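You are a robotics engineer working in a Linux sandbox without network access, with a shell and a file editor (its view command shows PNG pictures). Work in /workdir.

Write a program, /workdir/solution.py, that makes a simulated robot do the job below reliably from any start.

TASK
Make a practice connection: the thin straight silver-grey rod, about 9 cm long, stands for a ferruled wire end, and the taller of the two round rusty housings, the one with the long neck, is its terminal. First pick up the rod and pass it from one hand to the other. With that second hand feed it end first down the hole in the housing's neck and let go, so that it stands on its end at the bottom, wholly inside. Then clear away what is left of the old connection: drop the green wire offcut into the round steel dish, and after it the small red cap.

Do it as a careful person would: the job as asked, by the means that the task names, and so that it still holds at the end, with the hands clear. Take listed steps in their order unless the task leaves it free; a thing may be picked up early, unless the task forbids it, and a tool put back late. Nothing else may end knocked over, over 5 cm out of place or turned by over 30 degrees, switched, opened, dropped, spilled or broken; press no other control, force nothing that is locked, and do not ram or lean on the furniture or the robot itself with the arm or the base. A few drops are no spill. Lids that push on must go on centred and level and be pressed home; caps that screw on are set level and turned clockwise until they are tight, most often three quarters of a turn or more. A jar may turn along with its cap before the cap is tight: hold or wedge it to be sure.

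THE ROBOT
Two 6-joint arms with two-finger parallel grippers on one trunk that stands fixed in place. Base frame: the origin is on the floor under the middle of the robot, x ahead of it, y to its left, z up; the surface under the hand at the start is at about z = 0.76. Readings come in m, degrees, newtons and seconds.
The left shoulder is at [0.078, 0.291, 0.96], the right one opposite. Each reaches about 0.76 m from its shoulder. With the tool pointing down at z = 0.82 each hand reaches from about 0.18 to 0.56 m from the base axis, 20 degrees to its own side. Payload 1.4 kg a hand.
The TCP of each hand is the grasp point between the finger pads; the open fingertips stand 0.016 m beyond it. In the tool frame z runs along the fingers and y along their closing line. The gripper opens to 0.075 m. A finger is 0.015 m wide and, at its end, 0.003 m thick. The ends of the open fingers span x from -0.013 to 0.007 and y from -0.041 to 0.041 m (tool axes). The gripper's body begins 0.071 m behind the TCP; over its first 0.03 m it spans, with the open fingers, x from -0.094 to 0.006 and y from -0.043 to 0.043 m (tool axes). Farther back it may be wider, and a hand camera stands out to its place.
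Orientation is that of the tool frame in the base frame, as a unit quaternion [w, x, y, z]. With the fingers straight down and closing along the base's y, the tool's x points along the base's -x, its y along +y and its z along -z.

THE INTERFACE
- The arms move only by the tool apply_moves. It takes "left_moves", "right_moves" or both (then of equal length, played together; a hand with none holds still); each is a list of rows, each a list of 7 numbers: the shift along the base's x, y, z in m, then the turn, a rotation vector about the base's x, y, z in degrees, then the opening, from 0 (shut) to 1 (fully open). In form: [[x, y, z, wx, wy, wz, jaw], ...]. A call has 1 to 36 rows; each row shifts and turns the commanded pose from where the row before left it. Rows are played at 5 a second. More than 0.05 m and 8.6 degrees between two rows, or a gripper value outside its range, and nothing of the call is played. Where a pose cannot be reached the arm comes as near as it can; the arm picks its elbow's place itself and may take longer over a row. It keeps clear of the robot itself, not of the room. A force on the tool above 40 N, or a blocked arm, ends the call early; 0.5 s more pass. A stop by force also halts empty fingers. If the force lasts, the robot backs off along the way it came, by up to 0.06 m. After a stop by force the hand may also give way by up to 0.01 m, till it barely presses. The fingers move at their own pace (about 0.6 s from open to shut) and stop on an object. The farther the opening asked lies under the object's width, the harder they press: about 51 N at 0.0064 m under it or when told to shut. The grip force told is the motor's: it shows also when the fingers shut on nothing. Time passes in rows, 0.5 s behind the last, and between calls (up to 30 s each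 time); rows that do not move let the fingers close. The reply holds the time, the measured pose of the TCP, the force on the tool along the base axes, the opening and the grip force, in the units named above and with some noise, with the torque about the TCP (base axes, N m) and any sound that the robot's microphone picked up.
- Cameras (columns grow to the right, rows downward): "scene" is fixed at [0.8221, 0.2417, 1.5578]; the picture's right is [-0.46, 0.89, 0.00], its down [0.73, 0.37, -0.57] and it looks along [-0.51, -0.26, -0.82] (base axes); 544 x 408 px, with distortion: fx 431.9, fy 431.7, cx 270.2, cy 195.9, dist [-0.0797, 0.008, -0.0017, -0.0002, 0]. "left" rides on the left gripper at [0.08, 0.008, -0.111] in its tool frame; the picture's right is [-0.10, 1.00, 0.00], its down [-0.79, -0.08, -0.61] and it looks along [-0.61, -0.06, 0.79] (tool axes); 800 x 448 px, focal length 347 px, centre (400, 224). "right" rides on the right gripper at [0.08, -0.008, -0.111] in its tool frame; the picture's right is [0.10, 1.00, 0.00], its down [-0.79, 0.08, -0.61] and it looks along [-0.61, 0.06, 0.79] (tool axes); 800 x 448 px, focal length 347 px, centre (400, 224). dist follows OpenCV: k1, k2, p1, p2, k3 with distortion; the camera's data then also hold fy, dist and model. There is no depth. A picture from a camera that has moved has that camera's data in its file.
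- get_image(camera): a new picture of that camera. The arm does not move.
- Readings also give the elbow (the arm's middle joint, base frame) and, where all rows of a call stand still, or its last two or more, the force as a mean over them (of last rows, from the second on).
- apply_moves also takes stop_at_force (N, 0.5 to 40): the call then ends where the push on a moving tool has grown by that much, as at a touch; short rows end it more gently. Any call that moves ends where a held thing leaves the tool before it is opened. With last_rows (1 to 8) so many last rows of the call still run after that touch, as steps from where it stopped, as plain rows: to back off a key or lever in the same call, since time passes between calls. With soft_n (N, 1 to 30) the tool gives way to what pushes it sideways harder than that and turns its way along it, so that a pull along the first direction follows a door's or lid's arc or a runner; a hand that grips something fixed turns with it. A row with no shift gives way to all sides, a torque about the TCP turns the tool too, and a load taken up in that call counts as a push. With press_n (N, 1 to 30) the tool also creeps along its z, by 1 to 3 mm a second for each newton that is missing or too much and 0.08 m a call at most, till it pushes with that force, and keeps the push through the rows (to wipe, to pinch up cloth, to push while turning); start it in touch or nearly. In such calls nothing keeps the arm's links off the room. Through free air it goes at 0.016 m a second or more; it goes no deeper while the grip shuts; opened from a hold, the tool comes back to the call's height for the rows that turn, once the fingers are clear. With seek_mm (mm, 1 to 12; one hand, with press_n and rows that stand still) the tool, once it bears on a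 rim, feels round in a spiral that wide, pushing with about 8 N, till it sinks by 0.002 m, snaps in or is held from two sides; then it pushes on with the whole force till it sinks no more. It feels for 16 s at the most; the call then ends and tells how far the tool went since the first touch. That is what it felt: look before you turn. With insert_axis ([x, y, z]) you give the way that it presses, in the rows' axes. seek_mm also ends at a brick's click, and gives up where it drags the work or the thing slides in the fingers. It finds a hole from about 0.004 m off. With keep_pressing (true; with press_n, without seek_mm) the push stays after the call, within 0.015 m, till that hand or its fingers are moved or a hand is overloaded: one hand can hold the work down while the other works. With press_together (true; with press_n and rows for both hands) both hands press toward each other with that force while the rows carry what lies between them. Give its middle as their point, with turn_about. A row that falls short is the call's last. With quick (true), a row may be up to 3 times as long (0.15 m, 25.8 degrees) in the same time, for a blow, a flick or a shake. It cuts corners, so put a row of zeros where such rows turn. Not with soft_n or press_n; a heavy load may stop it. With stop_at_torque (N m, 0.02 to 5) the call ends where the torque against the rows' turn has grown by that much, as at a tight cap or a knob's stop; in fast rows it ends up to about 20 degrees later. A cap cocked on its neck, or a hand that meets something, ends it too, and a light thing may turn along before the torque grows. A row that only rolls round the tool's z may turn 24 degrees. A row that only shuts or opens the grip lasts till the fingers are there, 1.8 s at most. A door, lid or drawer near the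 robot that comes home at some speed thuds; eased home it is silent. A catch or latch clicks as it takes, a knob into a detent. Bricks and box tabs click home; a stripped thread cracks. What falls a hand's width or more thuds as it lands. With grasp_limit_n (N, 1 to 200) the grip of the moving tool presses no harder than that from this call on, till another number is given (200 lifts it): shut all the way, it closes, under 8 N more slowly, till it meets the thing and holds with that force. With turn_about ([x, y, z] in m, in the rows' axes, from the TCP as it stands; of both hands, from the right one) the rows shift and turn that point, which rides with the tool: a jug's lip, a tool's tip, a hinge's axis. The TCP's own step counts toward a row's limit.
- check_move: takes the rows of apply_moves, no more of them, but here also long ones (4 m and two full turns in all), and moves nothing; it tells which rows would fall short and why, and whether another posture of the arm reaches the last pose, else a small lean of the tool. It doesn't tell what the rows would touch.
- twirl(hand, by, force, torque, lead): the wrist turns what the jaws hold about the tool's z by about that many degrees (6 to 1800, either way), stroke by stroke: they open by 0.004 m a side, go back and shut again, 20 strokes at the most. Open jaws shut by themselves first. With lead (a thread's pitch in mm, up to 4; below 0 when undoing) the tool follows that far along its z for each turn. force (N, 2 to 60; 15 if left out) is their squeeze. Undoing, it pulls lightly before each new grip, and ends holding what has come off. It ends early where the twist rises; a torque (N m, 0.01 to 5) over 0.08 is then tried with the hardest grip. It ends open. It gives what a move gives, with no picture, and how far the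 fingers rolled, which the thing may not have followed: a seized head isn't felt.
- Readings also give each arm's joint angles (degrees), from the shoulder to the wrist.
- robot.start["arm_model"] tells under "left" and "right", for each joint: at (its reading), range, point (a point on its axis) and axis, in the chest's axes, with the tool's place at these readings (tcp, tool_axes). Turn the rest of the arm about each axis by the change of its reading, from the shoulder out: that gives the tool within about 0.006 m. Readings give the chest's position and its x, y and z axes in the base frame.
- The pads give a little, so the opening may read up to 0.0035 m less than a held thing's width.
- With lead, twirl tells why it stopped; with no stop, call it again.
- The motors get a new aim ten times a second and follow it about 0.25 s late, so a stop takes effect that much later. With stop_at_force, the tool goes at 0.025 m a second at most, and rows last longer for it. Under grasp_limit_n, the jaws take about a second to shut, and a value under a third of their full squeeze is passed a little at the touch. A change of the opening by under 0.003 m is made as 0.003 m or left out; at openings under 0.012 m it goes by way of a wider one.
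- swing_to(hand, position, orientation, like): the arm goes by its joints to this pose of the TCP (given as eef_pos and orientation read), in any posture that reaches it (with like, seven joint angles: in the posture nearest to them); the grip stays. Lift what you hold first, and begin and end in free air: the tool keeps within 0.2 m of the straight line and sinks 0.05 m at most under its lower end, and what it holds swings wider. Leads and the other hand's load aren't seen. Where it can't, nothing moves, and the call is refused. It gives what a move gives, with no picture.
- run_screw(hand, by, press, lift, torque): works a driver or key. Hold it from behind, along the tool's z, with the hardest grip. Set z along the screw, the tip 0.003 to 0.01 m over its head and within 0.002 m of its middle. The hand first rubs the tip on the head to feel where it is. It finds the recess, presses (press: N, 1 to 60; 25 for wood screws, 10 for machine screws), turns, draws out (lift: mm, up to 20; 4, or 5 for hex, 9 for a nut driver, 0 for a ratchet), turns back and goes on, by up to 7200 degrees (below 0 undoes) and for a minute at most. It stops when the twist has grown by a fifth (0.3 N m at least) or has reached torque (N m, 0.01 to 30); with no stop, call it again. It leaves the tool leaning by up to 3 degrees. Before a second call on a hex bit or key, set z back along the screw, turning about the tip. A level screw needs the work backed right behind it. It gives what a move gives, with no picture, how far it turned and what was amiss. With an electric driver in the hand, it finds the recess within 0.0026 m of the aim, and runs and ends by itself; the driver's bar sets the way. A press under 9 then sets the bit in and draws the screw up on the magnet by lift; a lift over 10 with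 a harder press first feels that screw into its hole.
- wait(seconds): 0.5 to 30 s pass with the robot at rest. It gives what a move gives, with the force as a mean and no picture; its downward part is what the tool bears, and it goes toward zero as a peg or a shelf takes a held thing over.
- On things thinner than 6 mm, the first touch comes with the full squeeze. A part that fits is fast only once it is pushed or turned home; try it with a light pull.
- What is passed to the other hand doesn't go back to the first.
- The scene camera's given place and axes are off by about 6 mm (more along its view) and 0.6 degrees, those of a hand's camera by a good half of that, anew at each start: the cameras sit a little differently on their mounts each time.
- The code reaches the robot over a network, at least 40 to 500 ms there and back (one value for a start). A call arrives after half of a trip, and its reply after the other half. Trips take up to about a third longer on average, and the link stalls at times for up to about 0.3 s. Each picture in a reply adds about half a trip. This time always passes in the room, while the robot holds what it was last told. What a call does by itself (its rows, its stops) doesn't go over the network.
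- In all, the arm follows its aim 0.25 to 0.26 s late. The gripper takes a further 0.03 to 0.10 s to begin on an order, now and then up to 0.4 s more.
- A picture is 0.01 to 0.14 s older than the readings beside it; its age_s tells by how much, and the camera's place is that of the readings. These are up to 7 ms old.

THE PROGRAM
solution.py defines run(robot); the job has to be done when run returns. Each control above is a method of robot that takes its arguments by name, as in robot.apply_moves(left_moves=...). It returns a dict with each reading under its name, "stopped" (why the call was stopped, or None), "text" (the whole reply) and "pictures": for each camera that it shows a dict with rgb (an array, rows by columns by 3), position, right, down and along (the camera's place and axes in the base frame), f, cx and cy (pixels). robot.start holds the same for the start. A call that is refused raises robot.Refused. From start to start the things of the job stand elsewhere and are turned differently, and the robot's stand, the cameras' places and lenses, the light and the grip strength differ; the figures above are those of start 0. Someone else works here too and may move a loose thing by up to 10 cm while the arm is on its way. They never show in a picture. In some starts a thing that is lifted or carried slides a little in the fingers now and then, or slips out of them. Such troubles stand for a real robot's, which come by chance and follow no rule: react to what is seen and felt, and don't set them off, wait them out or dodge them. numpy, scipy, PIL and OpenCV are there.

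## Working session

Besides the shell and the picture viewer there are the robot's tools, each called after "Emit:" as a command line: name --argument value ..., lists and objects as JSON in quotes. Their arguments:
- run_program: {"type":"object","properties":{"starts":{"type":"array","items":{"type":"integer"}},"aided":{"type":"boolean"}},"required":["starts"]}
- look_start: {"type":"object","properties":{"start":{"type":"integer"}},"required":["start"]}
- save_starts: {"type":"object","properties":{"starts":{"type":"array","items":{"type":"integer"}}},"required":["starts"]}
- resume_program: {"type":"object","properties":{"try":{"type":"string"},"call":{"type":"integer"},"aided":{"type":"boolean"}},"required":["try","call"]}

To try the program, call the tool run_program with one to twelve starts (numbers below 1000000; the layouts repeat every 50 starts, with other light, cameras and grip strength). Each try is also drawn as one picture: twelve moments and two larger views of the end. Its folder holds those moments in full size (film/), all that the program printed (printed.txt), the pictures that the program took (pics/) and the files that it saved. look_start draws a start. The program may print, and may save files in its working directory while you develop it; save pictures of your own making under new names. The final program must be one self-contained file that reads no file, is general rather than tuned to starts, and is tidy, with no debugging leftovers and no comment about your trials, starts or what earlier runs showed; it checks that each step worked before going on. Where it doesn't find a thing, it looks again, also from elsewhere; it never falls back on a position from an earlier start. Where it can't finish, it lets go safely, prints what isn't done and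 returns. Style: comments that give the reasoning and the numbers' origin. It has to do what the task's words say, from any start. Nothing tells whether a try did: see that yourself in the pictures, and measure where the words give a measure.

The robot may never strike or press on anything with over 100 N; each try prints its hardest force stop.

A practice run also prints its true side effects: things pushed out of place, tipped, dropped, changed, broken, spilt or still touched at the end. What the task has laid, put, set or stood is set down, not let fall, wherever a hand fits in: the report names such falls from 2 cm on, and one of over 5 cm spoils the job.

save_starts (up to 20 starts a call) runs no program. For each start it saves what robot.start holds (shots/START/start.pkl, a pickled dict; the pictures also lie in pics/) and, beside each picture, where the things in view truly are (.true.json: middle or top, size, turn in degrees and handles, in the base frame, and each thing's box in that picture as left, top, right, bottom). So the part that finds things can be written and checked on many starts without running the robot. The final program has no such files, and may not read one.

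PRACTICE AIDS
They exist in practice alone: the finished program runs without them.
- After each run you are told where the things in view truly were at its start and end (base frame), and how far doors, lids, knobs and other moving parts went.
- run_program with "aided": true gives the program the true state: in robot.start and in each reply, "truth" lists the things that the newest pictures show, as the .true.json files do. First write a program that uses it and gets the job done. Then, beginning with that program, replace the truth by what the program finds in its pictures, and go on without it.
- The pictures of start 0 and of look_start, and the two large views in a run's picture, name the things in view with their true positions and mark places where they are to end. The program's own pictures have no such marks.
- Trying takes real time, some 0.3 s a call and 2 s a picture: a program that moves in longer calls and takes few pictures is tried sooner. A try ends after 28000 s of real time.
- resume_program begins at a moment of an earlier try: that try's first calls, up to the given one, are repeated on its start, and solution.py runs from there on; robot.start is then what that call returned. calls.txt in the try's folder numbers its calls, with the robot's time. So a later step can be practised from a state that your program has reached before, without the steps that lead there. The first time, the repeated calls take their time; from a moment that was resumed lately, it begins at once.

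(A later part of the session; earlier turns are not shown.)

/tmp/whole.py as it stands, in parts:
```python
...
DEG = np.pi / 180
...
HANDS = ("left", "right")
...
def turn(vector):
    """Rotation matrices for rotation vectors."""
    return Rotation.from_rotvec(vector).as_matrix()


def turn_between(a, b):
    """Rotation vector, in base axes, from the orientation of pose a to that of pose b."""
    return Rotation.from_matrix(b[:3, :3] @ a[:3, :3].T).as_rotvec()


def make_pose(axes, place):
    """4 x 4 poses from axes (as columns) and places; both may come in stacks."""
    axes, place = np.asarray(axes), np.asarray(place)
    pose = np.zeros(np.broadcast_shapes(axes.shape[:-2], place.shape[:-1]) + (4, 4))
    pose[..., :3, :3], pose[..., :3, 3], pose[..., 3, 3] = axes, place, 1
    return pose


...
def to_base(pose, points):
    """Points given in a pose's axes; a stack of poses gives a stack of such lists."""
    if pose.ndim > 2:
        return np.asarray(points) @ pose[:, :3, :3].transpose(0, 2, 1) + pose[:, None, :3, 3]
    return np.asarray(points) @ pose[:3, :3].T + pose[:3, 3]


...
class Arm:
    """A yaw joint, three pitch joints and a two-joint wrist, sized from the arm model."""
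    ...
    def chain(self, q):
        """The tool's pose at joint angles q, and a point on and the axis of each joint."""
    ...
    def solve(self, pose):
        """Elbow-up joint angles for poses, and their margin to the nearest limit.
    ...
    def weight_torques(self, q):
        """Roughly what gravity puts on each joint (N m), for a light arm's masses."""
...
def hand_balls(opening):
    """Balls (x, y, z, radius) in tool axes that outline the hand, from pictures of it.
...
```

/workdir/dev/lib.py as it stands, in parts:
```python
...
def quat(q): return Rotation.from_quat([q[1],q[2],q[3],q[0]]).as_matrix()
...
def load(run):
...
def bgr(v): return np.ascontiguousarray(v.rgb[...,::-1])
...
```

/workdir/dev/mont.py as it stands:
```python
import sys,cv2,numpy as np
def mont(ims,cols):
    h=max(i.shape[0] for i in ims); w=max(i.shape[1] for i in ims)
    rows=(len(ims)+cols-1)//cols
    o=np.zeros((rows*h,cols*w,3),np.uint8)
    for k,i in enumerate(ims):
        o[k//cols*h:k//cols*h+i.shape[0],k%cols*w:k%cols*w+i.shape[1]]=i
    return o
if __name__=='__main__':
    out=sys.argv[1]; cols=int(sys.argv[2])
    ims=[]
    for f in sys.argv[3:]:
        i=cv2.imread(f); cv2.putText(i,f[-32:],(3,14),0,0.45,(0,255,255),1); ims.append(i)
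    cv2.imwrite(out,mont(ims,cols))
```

View /workdir/view/v.png

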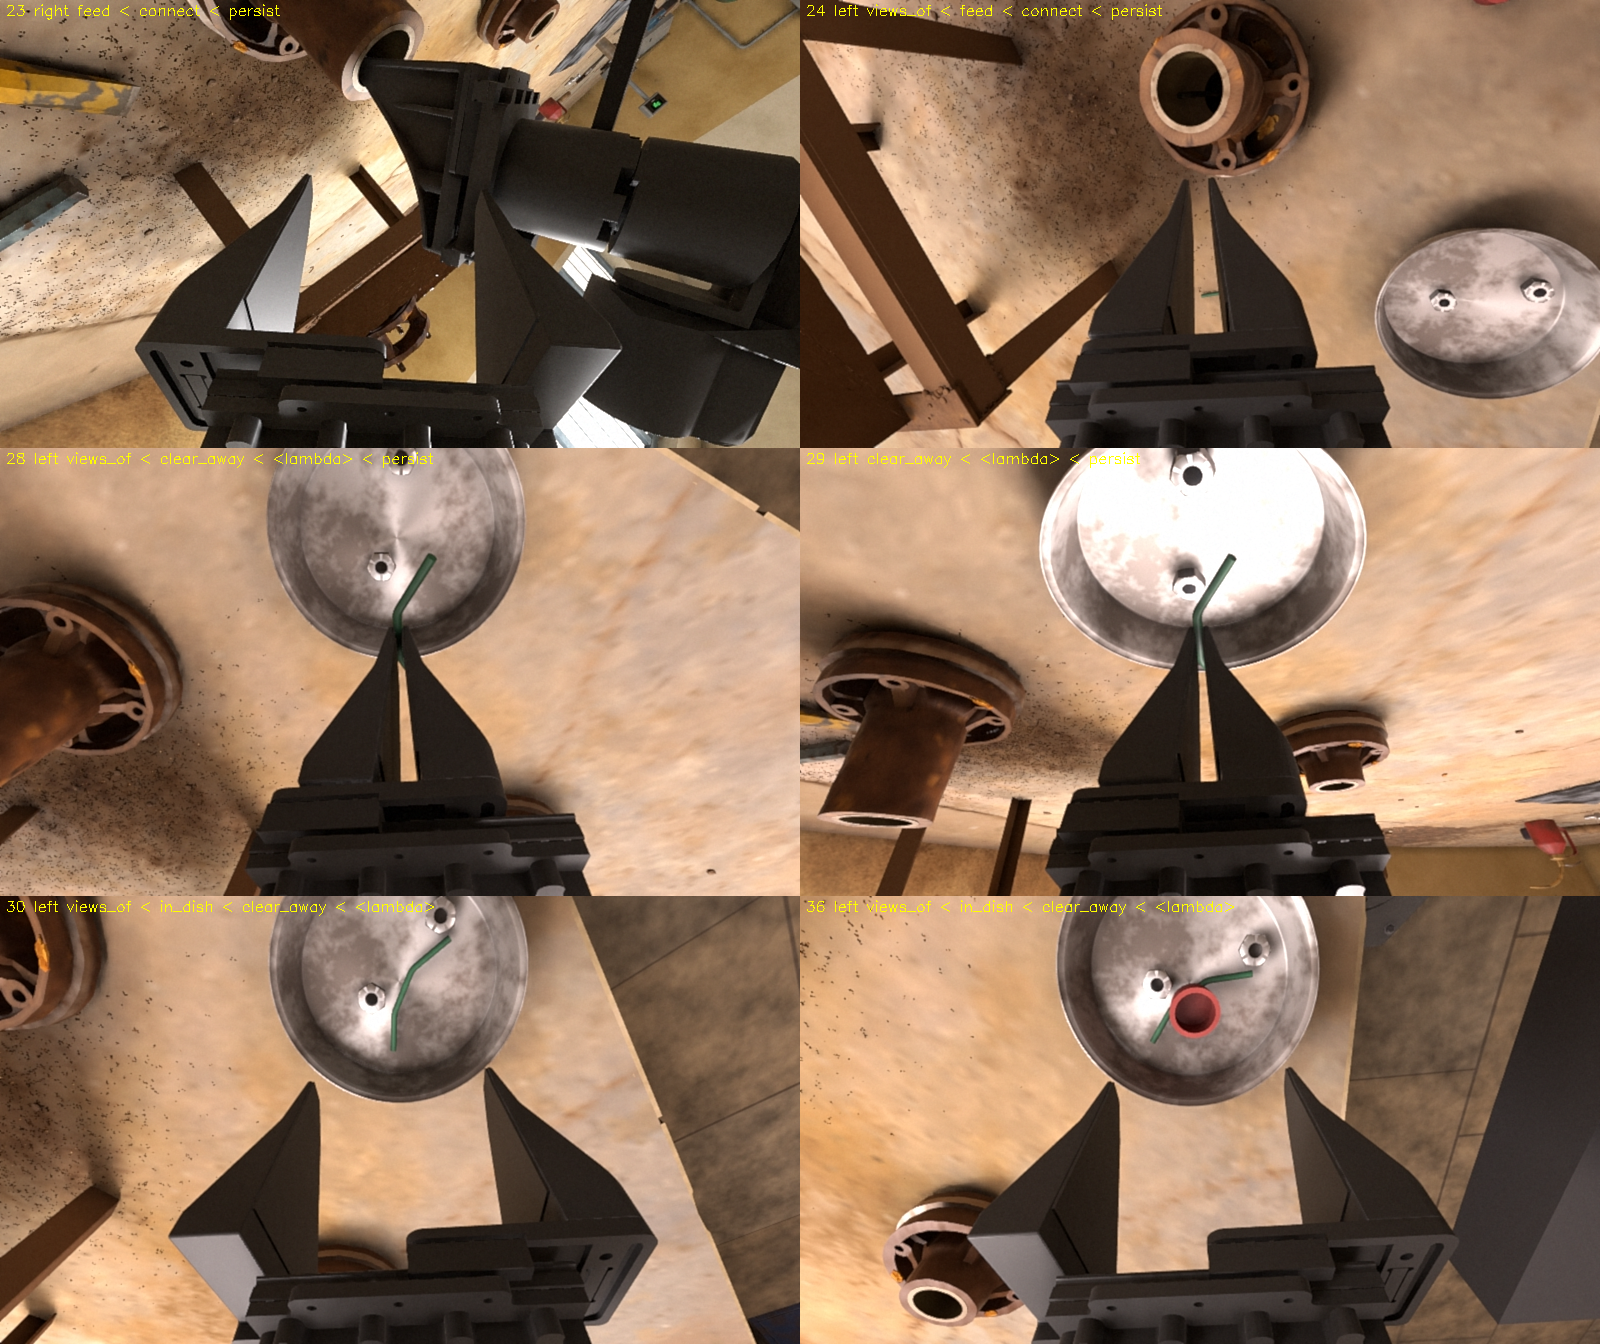

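```bash
cd /workdir; cat > /tmp/a.py <<'E'
import sys; sys.path.insert(0,'/workdir/dev')
from lib import *
D=load('008_start0'); V=D['V']
for i,v in enumerate(V[20:27],20):
    t=[x for x in (v.truth or []) if 'rod' in x['name'] or 'bush' in x['name']]
    print(i,v.camera,t)
im=bgr(V[24])[20:160,320:470].astype(np.float32)
cv2.imwrite('/workdir/view/v.png',np.hstack([cv2.resize(np.clip(x,0,255).astype(np.uint8),None,fx=4,fy=4,interpolation=cv2.INTER_CUBIC) for x in (im,im*5)]))
for c in D['calls'][84:93]: print(c[0],c[2].get('left_ft_force'),c[2].get('left_eef_pos'),[l for l in c[2]['text'].split('\n') if not l.startswith(('left','right','chest','time'))])
E
python3 /tmp/a.py; tail -5 runs/008_start0/printed.txt
```

```text
20 right [{'name': 'welding rod stub', 'centre': [0.538, 0.012, 0.935], 'size': [0.085, 0.004, 0.004], 'yaw': -27.0, 'tilt': 91, 'foot_top_z': [0.893, 0.978]}, {'name': 'tall housing bush', 'top': [0.56, 0.0, 0.76], 'size': [0.04, 0.04], 'yaw': -115.0}]
21 left [{'name': 'welding rod stub', 'centre': [0.555, 0.002, 0.936], 'size': [0.085, 0.004, 0.004], 'yaw': -29.0, 'tilt': 90, 'foot_top_z': [0.893, 0.978]}]
22 right [{'name': 'welding rod stub', 'centre': [0.555, 0.002, 0.936], 'size': [0.085, 0.004, 0.004], 'yaw': -29.0, 'tilt': 90, 'foot_top_z': [0.893, 0.978]}]
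23 right [{'name': 'welding rod stub', 'centre': [0.568, -0.002, 0.835], 'size': [0.085, 0.004, 0.004], 'yaw': -180.0, 'tilt': 90, 'foot_top_z': [0.793, 0.878]}]
24 left [{'name': 'welding rod stub', 'centre': [0.573, -0.001, 0.802], 'size': [0.085, 0.004, 0.004], 'yaw': -167.0, 'tilt': 86, 'foot_top_z': [0.76, 0.845]}]
25 scene [{'name': 'welding rod stub', 'centre': [0.573, -0.001, 0.802], 'size': [0.085, 0.004, 0.004], 'yaw': -167.0, 'tilt': 86, 'foot_top_z': [0.76, 0.845]}]
26 left []
apply_moves [-5.7, 3.6, 0.8] [0.5624, 0.0034, 0.8824] []
apply_moves [4.2, -2.2, -0.5] [0.5627, 0.004, 0.8831] []
apply_moves [-4.2, 4.3, 2.0] [0.5663, 0.0006, 0.8799] []
wait [-0.6, 2.0, 1.9] [0.5663, 0.0006, 0.88] []
get_image None None ['taken']
apply_moves [2.0, -0.2, 3.1] [0.5654, 0.0011, 0.8796] []
apply_moves [0.8, -0.9, 1.5] [0.5611, 0.001, 0.9203] []
apply_moves [3.0, -1.8, 1.5] [0.5602, 0.0016, 0.9182] []
apply_moves [5.2, -2.0, 1.0] [0.5397, 0.0518, 0.9446] []
  [142 t291 v34] grip: left to 0.000 f6: gap 0.0314 force 3.9 z 0.0021
  [143 t293 v34] pick: red cap left p[ 0.379 -0.05   0.816] h60 s0 t-0 m18 root [ 1.   0.  10.5] tip [ 1.   0.  10.5] gap 0.0314
  [146 t298 v35] lowering: 2.6 p[0.365 0.18  0.809] h60 s0 t40 m26
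  [150 t307 v36] settle: left miss [-0.3  0.  -0.4] F [-0.5, 1.2, 1.6]
[real s 299 pictures 37 ]
```

View /workdir/view/v.png

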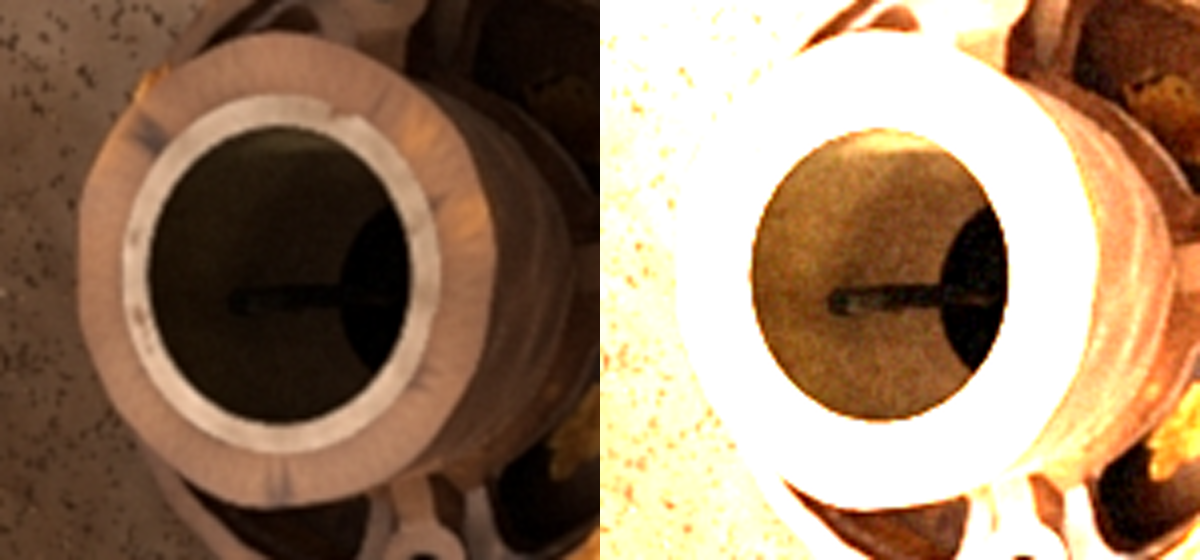

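```bash
cd /workdir; cat > dev/lag.py <<'E'
import sys; sys.path.insert(0,'/workdir/dev')
from lib import *
def lagdata(run):
    D=pickle.load(open(f'/workdir/runs/{run}/log.pkl','rb')); out=[]
    arms={h:Arm(h,D['start']) for h in HANDS}
    rp=lambda s,h:make_pose(quat(s[h+'_orientation']),s[h+'_eef_pos'])
    cmd={h:rp(D['start'],h) for h in HANDS}; prev=D['start']
    for n,(name,k,o) in enumerate(D['calls']):
        if name=='swing_to': cmd[k['hand']]=rp(prev,k['hand'])
        for h in HANDS:
            if h+'_moves' in k:
                qs=[arms[h].solve(cmd[h])[0]]
                for r in k[h+'_moves']:
                    cmd[h]=make_pose(turn(np.array(r[3:6])*DEG)@cmd[h][:3,:3],cmd[h][:3,3]+r[:3]); qs.append(arms[h].solve(cmd[h])[0])
                q=arms[h].solve(rp(o,h))[0]; q0=arms[h].solve(rp(prev,h))[0]; qs=np.array(qs)
                qr=np.delete(o[h+'_joint angles'],2)*DEG
                out.append(dict(n=n+1,h=h,q=q,lag=(qs[-1]-q)/DEG,moved=(q-q0)/DEG,last=(qs[-1]-qs[max(0,len(qs)-3)])/DEG,tau=arms[h].weight_torques(q),rows=len(qs)-1,qr=qr))
        if 'time' in o and 'left_eef_pos' in o: prev=o
    return out
if __name__=='__main__':
    np.set_printoptions(precision=2,formatter={'float':lambda x:'%6.2f'%x})
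    for d in lagdata(sys.argv[1]):
        if int(sys.argv[2])<=d['n']<=int(sys.argv[3]): print(d['n'],d['h'][0],'%2d'%d['rows'],'lag',d['lag'],'moved',d['moved'].clip(-99,99),'tau',d['tau'][1:5])
E
python3 dev/lag.py 008_start0 56 152
```

```text
59 l  1 lag [  0.00   0.52  -0.27  -0.64   0.24  -0.14] moved [  0.06   0.13  -0.16   0.14   0.12   0.07] tau [  7.94   5.59   0.55  -0.28]
60 l 18 lag [ -0.31   0.78   0.05  -0.44  -0.56   0.29] moved [-27.60  -4.04  17.18 -16.42 -38.88  53.11] tau [  7.12   5.33   0.72   0.12]
63 l  6 lag [  0.35   0.68  -0.43  -0.69   0.53   0.65] moved [  3.69   5.23  -0.17  -4.87   1.32   2.91] tau [  7.62   5.10   0.72   0.11]
64 l  1 lag [  0.37  -0.50  -0.44  -0.64   0.30   0.56] moved [  0.13  -0.09   0.03  -0.33   0.45   0.45] tau [  7.62   5.12   0.73   0.11]
65 l  1 lag [  0.18  -0.40  -0.54  -0.64  -0.02   0.18] moved [  0.19  -0.10   0.10  -0.00   0.31   0.38] tau [  7.61   5.12   0.73   0.11]
66 r  1 lag [  0.06   0.74  -0.23   0.32  -0.46  -0.19] moved [  0.01  -0.06   0.13  -0.13   0.03   0.14] tau [ 10.61   4.30  -0.03   0.52]
67 r  7 lag [ -0.34  -1.02  -0.30   0.09   0.30  -0.25] moved [ -4.96  -1.64  -4.83  12.38   0.30  -7.14] tau [ 10.61   4.46  -0.17   0.51]
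68 r 25 lag [ -0.41  -0.64   0.32   0.33   0.20  -0.51] moved [-25.15 -49.22  18.65  24.81  47.71 -99.00] tau [  4.85   5.03  -0.16  -0.01]
69 l 20 lag [  0.18   0.68  -0.17  -0.00   0.19  -0.37] moved [  2.07  20.91 -59.00  28.92   3.40 -80.46] tau [ 11.19   6.05   0.88  -0.00]
70 r  1 lag [ -0.20  -0.49   0.27   0.35   0.21  -0.41] moved [ -0.21  -0.11   0.01  -0.02  -0.01  -0.10] tau [  4.83   5.03  -0.15  -0.01]
71 r 19 lag [ -0.01   0.89  -0.56  -0.03  -0.77   0.02] moved [ 20.32  44.46 -38.22 -45.90 -46.37  24.11] tau [ 11.57   5.91   0.73   0.37]
74 l  3 lag [  0.08   1.39  -1.53   0.72   0.05  -0.54] moved [  0.04   6.78 -11.73   4.95   0.03   0.03] tau [ 11.86   5.98   0.88  -0.00]
79 l  4 lag [  0.19  -0.68   0.01  -0.16   0.36   0.37] moved [  2.65  -2.76   6.82  -5.13  12.16  12.91] tau [ 11.66   6.05   0.90  -0.09]
80 l  1 lag [  0.16  -1.00   0.34  -0.54   0.36   0.16] moved [  0.01   0.13  -1.24   0.98   0.06   0.33] tau [ 11.66   6.04   0.90  -0.09]
81 l 17 lag [ -0.02   1.18  -0.42   0.24   0.16   0.24] moved [ -1.68  15.44 -10.95   4.24  -3.54   0.48] tau [ 12.93   5.89   0.71  -0.07]
82 l  1 lag [  0.26   1.64  -0.29   0.01   0.38   0.12] moved [  0.38   0.22  -0.11  -0.37   0.39   0.11] tau [ 12.95   5.90   0.72  -0.07]
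83 l  1 lag [  0.31   2.36  -1.04   2.47   0.42  -0.19] moved [  0.01  -0.26   1.63  -1.86   0.03  -0.18] tau [ 12.95   5.92   0.73  -0.07]
84 l  1 lag [  0.33   2.16  -1.25   1.73   0.42   0.17] moved [  0.04   0.56  -1.28   1.64   0.05   0.14] tau [ 12.96   5.89   0.71  -0.07]
85 l  1 lag [  0.38   1.74  -0.48   0.79   0.48  -0.26] moved [ -0.02   0.42  -0.98   0.94  -0.06  -0.07] tau [ 12.98   5.88   0.70  -0.07]
86 l  1 lag [  0.43   0.12  -0.47   0.58   0.38  -0.14] moved [ -0.01  -0.88   1.69  -1.29   0.16  -0.13] tau [ 12.93   5.90   0.71  -0.07]
87 l  5 lag [  0.40   1.41   0.02   1.23   0.29  -0.04] moved [  0.09  -0.42   2.02  -3.03   0.00   0.02] tau [ 12.94   5.93   0.74  -0.07]
90 l  1 lag [  0.37   1.60  -0.35   1.26   0.21  -0.05] moved [  0.03  -0.19   0.40  -0.06   0.08   0.02] tau [ 12.92   5.93   0.74  -0.07]
91 l  7 lag [  0.11   1.07  -1.01   0.80   0.25  -0.06] moved [  0.21   4.78 -19.08  15.82  -0.08  -0.04] tau [ 13.05   5.72   0.70  -0.07]
92 r 19 lag [ -0.17  -0.31   0.24   0.21   0.48  -0.38] moved [-19.98 -45.01  38.46  45.46  45.96 -23.69] tau [  4.86   5.02  -0.17  -0.01]
93 l 23 lag [ -0.09  -0.80   0.22  -0.31  -0.38   0.68] moved [-13.92 -18.58  32.06  -0.70 -23.31  94.71] tau [ 11.36   5.67   0.48   0.22]
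96 l 27 lag [ -0.31  -0.45   0.33   0.04   0.16  -0.23] moved [-26.80 -44.26  41.38  23.56  15.18 -99.00] tau [  4.89   5.02  -0.16  -0.03]
98 l  1 lag [ -0.09  -0.45   0.35  -0.07   0.02  -0.02] moved [ -0.22  -0.00  -0.01   0.11   0.14  -0.21] tau [  4.89   5.01  -0.17  -0.03]
99 l 18 lag [  0.21   1.00  -0.77  -0.21   0.21  -0.15] moved [ 33.11  55.50 -42.21 -23.80  14.70 -57.03] tau [ 12.03   5.28   0.16  -0.25]
102 l  1 lag [  0.17   1.06  -0.94   0.42   0.15  -0.03] moved [  0.04  -0.05   0.18  -0.65   0.05  -0.12] tau [ 12.04   5.29   0.17  -0.25]
103 l 18 lag [ -0.20   0.31  -0.07  -0.15  -0.49   0.51] moved [-13.25   8.25 -12.27  -0.87 -14.02  70.17] tau [ 12.79   5.42   0.26  -0.02]
106 l  4 lag [ -0.14   0.72   0.53  -0.55  -0.36   0.39] moved [ -0.09   0.73   4.66  -5.20  -0.45   0.44] tau [ 12.76   5.35   0.25  -0.01]
107 l  1 lag [  0.16   0.33   0.96  -0.92   0.11  -0.15] moved [  0.39   0.61  -0.35   0.13   0.32  -0.22] tau [ 12.78   5.33   0.24  -0.02]
108 l  1 lag [ -0.25  -0.61  -0.13   0.09  -0.37   0.26] moved [ -0.27  -0.28   1.52  -1.38  -0.12   0.08] tau [ 12.75   5.31   0.24  -0.02]
109 l  2 lag [ -0.19   0.78  -0.54  -0.08  -0.38   0.29] moved [ -0.12   0.26  -0.18  -0.67  -0.06  -0.02] tau [ 12.78   5.33   0.26  -0.02]
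110 l  1 lag [  0.21   0.90  -0.38  -0.07  -0.51   0.10] moved [  0.34   0.16  -0.26   0.59   0.12   0.23] tau [ 12.78   5.31   0.25  -0.02]
111 l  1 lag [  0.25   1.00  -0.62   0.21  -0.29   0.11] moved [ -0.03  -0.10   0.24  -0.29  -0.22  -0.01] tau [ 12.77   5.32   0.25  -0.01]
112 l  6 lag [  0.09  -0.83  -0.83   0.37  -0.37   0.06] moved [  0.15  -1.96  -4.54   6.97   0.07   0.03] tau [ 12.73   5.40   0.24  -0.02]
113 l 11 lag [ -0.25  -0.95   0.58  -0.06  -0.49   0.55] moved [ -2.86 -24.85  31.29  16.83  -7.40  33.15] tau [  9.73   4.71  -0.36   0.11]
116 l 12 lag [  0.26  -0.56   0.57  -0.85   0.45   0.16] moved [ 14.01 -21.94  39.43 -40.77  19.48   3.31] tau [  6.93   4.74   0.26  -0.09]
119 l  7 lag [  0.27   0.64   0.48  -0.95   0.52  -0.28] moved [ -0.01   5.66   3.50  -8.90   0.20  -0.25] tau [  7.20   4.26   0.25  -0.10]
120 l  1 lag [  0.24   0.56   0.45  -0.81   0.53  -0.08] moved [  0.03   0.08   0.03  -0.14  -0.01  -0.20] tau [  7.21   4.25   0.25  -0.10]
121 l  6 lag [  0.18  -0.29  -0.69   0.16   0.26   0.33] moved [  0.01  -5.35  -3.69   9.16   0.26  -0.46] tau [  6.94   4.72   0.25  -0.10]
122 l  1 lag [  0.19  -0.31  -0.60   0.23   0.29   0.25] moved [ -0.02   0.01  -0.09  -0.07  -0.03   0.08] tau [  6.95   4.73   0.25  -0.10]
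123 l 10 lag [ -0.32   0.63  -0.52   0.18  -0.57   0.22] moved [-19.18  11.32 -23.63  31.81 -22.33  22.84] tau [  8.44   4.70  -0.23   0.16]
126 l 18 lag [  0.08  -0.18   0.18   0.02   0.28   0.04] moved [-12.57 -27.81   6.17  17.56   9.18 -71.99] tau [  4.88   5.01  -0.17  -0.03]
128 l  1 lag [  0.08  -0.15   0.14   0.04   0.28   0.04] moved [ -0.00  -0.02   0.05  -0.02   0.00  -0.00] tau [  4.87   5.01  -0.17  -0.03]
129 l 32 lag [  0.16   0.39   0.23  -0.48   0.54  -0.54] moved [ 73.87  52.75 -36.53 -16.01  18.86 -76.02] tau [ 11.48   4.97  -0.09  -0.29]
132 l  1 lag [  0.10   0.42   0.25  -0.53   0.54  -0.49] moved [  0.06  -0.01   0.02  -0.00   0.00  -0.05] tau [ 11.48   4.97  -0.09  -0.29]
133 l 36 lag [ -0.21  -0.53  -0.10  -0.16  -0.22   0.65] moved [-21.01   0.63   2.77  -3.21 -18.19  99.00] tau [ 11.44   4.88  -0.11   0.07]
134 l  8 lag [ -0.20  -0.33  -0.57  -0.06  -0.26   0.46] moved [ -2.09  -0.23   0.68  -0.41  -1.76  17.18] tau [ 11.43   4.89  -0.08   0.09]
137 l  3 lag [ -0.15   1.14  -0.31  -0.20  -0.17   0.27] moved [ -0.11   1.06   2.50  -4.97  -0.13   0.40] tau [ 11.46   4.83  -0.04   0.09]
138 l  1 lag [  0.26   1.22  -1.09   0.30   0.20  -0.07] moved [  0.28   0.56  -0.12   0.10   0.19  -0.39] tau [ 11.48   4.80  -0.06   0.09]
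139 l  1 lag [  0.23   0.90  -0.59  -0.09  -0.03   0.50] moved [  0.10   0.39  -1.14   0.39  -0.37  -0.07] tau [ 11.55   4.83  -0.05   0.09]
140 l  3 lag [  0.16   0.93  -0.03  -0.41   0.22   0.13] moved [  0.06   0.49   1.58  -1.70   0.35   0.63] tau [ 11.52   4.76  -0.06   0.09]
141 l  1 lag [ -0.25   0.88  -0.79  -0.15  -0.24  -0.40] moved [ -0.32   0.08  -0.14  -0.38  -0.14  -0.22] tau [ 11.54   4.77  -0.05   0.09]
142 l  1 lag [ -0.10   0.66  -0.17  -0.25  -0.03  -0.24] moved [ -0.15   0.22  -0.61   0.10  -0.21  -0.15] tau [ 11.57   4.79  -0.04   0.09]
143 l  6 lag [ -0.08  -0.76  -0.44   0.06   0.03  -0.19] moved [ -0.11  -3.06  -3.33   6.90  -0.06  -0.11] tau [ 11.48   4.96  -0.05   0.09]
144 l 14 lag [ -0.34  -0.58   0.36   0.05  -0.69  -0.49] moved [-37.67 -24.98  28.27   1.61  -7.64 -38.06] tau [  8.44   4.69  -0.24   0.16]
147 l 13 lag [  0.37  -0.60   0.44  -0.61   0.89   0.30] moved [ 29.56  -4.65  16.58 -13.42  47.92  30.67] tau [  7.48   4.34  -0.15  -0.33]
150 l  7 lag [  0.34   0.43   0.66  -0.86   0.77   0.19] moved [  0.32   5.01   3.20  -8.48   0.69   0.26] tau [  7.72   3.92  -0.14  -0.34]
151 l  1 lag [  0.35   0.46   0.42  -0.62   0.70   0.09] moved [ -0.01  -0.03   0.24  -0.24   0.07   0.09] tau [  7.71   3.91  -0.14  -0.34]
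152 l  6 lag [  0.28  -0.43  -0.59   0.42   0.42   0.42] moved [ -0.01  -5.04  -3.31   8.19   0.28  -0.43] tau [  7.48   4.34  -0.13  -0.34]
```

```bash
cd /workdir; cat > /tmp/a.py <<'E'
import sys; sys.path.insert(0,'/workdir/dev')
from lag import *
np.set_printoptions(precision=2,formatter={'float':lambda x:'%6.2f'%x})
for run in ['008_start0','006_start9','006_start16']:
    D=pickle.load(open(f'/workdir/runs/{run}/log.pkl','rb')); arms={h:Arm(h,D['start']) for h in HANDS}
    for h in HANDS:
        E=[]
        for n,k,o in D['calls']:
            if 'left_eef_pos' in o:
                q=np.delete(o[h+'_joint angles'],2)*DEG; T=make_pose(quat(o[h+'_orientation']),o[h+'_eef_pos']); C=arms[h].chain(q)[0]
                E.append(np.concatenate([(T-C)[:3,3]*1e3,turn_between(C,T)/DEG,(arms[h].solve(T)[0]-q)/DEG]))
        E=np.array(E); print(run,h,'mean',E.mean(0),'\n      std',E.std(0))
D=load('008_start0'); v=D['V'][23]
L=hand_balls(.003); R=hand_balls(.075)
d=np.linalg.norm(to_base(v.tools['left'],L[:,:3])[:,None]-to_base(v.tools['right'],R[:,:3]),axis=-1)-L[:,3,None]-R[:,3]
i,j=np.unravel_index(d.argmin(),d.shape); print(d.min(),L[i]*1e3,R[j]*1e3)
for d in lagdata('008_start0'):
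    if 78<d['n']<92: print(d['n'],d['qr']/DEG,d['lag']+(d['q']-d['qr'])/DEG)
print(D['arms']['left'].limits/DEG)
E
python3 /tmp/a.py
```

```text
008_start0 left mean [ -0.16  -0.06  -0.04  -0.00   0.00   0.01   0.01  -0.03   0.06  -0.03   0.00   0.03] 
      std [  0.23   0.25   0.23   0.05   0.06   0.06   0.04   0.07   0.11   0.09   0.05   0.05]
008_start0 right mean [ -0.23   0.00   0.02   0.01   0.01   0.03   0.00  -0.04   0.05   0.00  -0.00  -0.03] 
      std [  0.17   0.22   0.23   0.06   0.06   0.06   0.04   0.05   0.07   0.07   0.06   0.06]
006_start9 left mean [  0.03  -0.22  -0.04  -0.02  -0.01   0.01   0.03  -0.01   0.02  -0.03  -0.01   0.05] 
      std [  0.20   0.19   0.18   0.06   0.06   0.05   0.03   0.06   0.05   0.07   0.05   0.05]
006_start9 right mean [  0.03  -0.26  -0.05  -0.02  -0.01  -0.02  -0.04  -0.01   0.02  -0.02   0.02  -0.02] 
      std [  0.14   0.20   0.19   0.06   0.07   0.04   0.04   0.06   0.06   0.05   0.06   0.04]
006_start16 left mean [  0.14  -0.00   0.07  -0.02  -0.00   0.02  -0.01   0.04  -0.06   0.03  -0.02   0.01] 
      std [  0.18   0.21   0.21   0.05   0.06   0.05   0.04   0.05   0.08   0.07   0.06   0.05]
006_start16 right mean [ -0.04   0.17   0.20   0.02   0.03   0.01   0.03   0.02  -0.06   0.08  -0.00   0.02] 
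      std [  0.22   0.15   0.22   0.04   0.07   0.06   0.03   0.04   0.06   0.04   0.05   0.04]
-0.010034857305188119 [-45.00 -30.00 -80.00  24.00] [  7.00  40.50  15.50   0.00]
79 [ 33.60  42.60  54.10  43.60 102.40  10.80] [  0.20  -0.72   0.14  -0.28   0.32   0.38]
80 [ 33.60  42.70  53.00  44.40 102.30  11.10] [  0.18  -1.00   0.34  -0.48   0.48   0.20]
81 [ 31.90  58.20  41.90  48.80  98.90  11.70] [  0.02   1.11  -0.27   0.14   0.14   0.16]
82 [ 32.30  58.40  41.80  48.40  99.20  11.70] [  0.28   1.59  -0.14  -0.06   0.44   0.15]
83 [ 32.30  58.00  43.70  46.40  99.40  11.50] [  0.34   2.45  -1.17   2.54   0.32  -0.14]
84 [ 32.30  58.80  41.90  48.40  99.40  11.70] [  0.40   2.01  -0.86   1.44   0.37   0.16]
85 [ 32.30  59.20  41.10  49.20  99.40  11.60] [  0.42   1.61  -0.27   0.64   0.37  -0.24]
86 [ 32.30  58.30  42.80  47.90  99.40  11.50] [  0.47   0.01  -0.27   0.44   0.42  -0.15]
87 [ 32.40  57.80  45.00  44.70  99.40  11.50] [  0.43   1.39   0.04   1.25   0.33  -0.02]
90 [ 32.40  57.70  45.20  44.80  99.40  11.50] [  0.43   1.49  -0.16   1.15   0.33  -0.02]
91 [ 32.60  62.30  26.50  60.30  99.40  11.40] [  0.18   1.14  -1.20   1.01   0.29   0.03]
[[-148.00 173.00]
 [-88.00 118.00]
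 [  2.00 175.00]
 [-88.00  88.00]
 [  2.00 178.00]
 [-118.00 118.00]]
```

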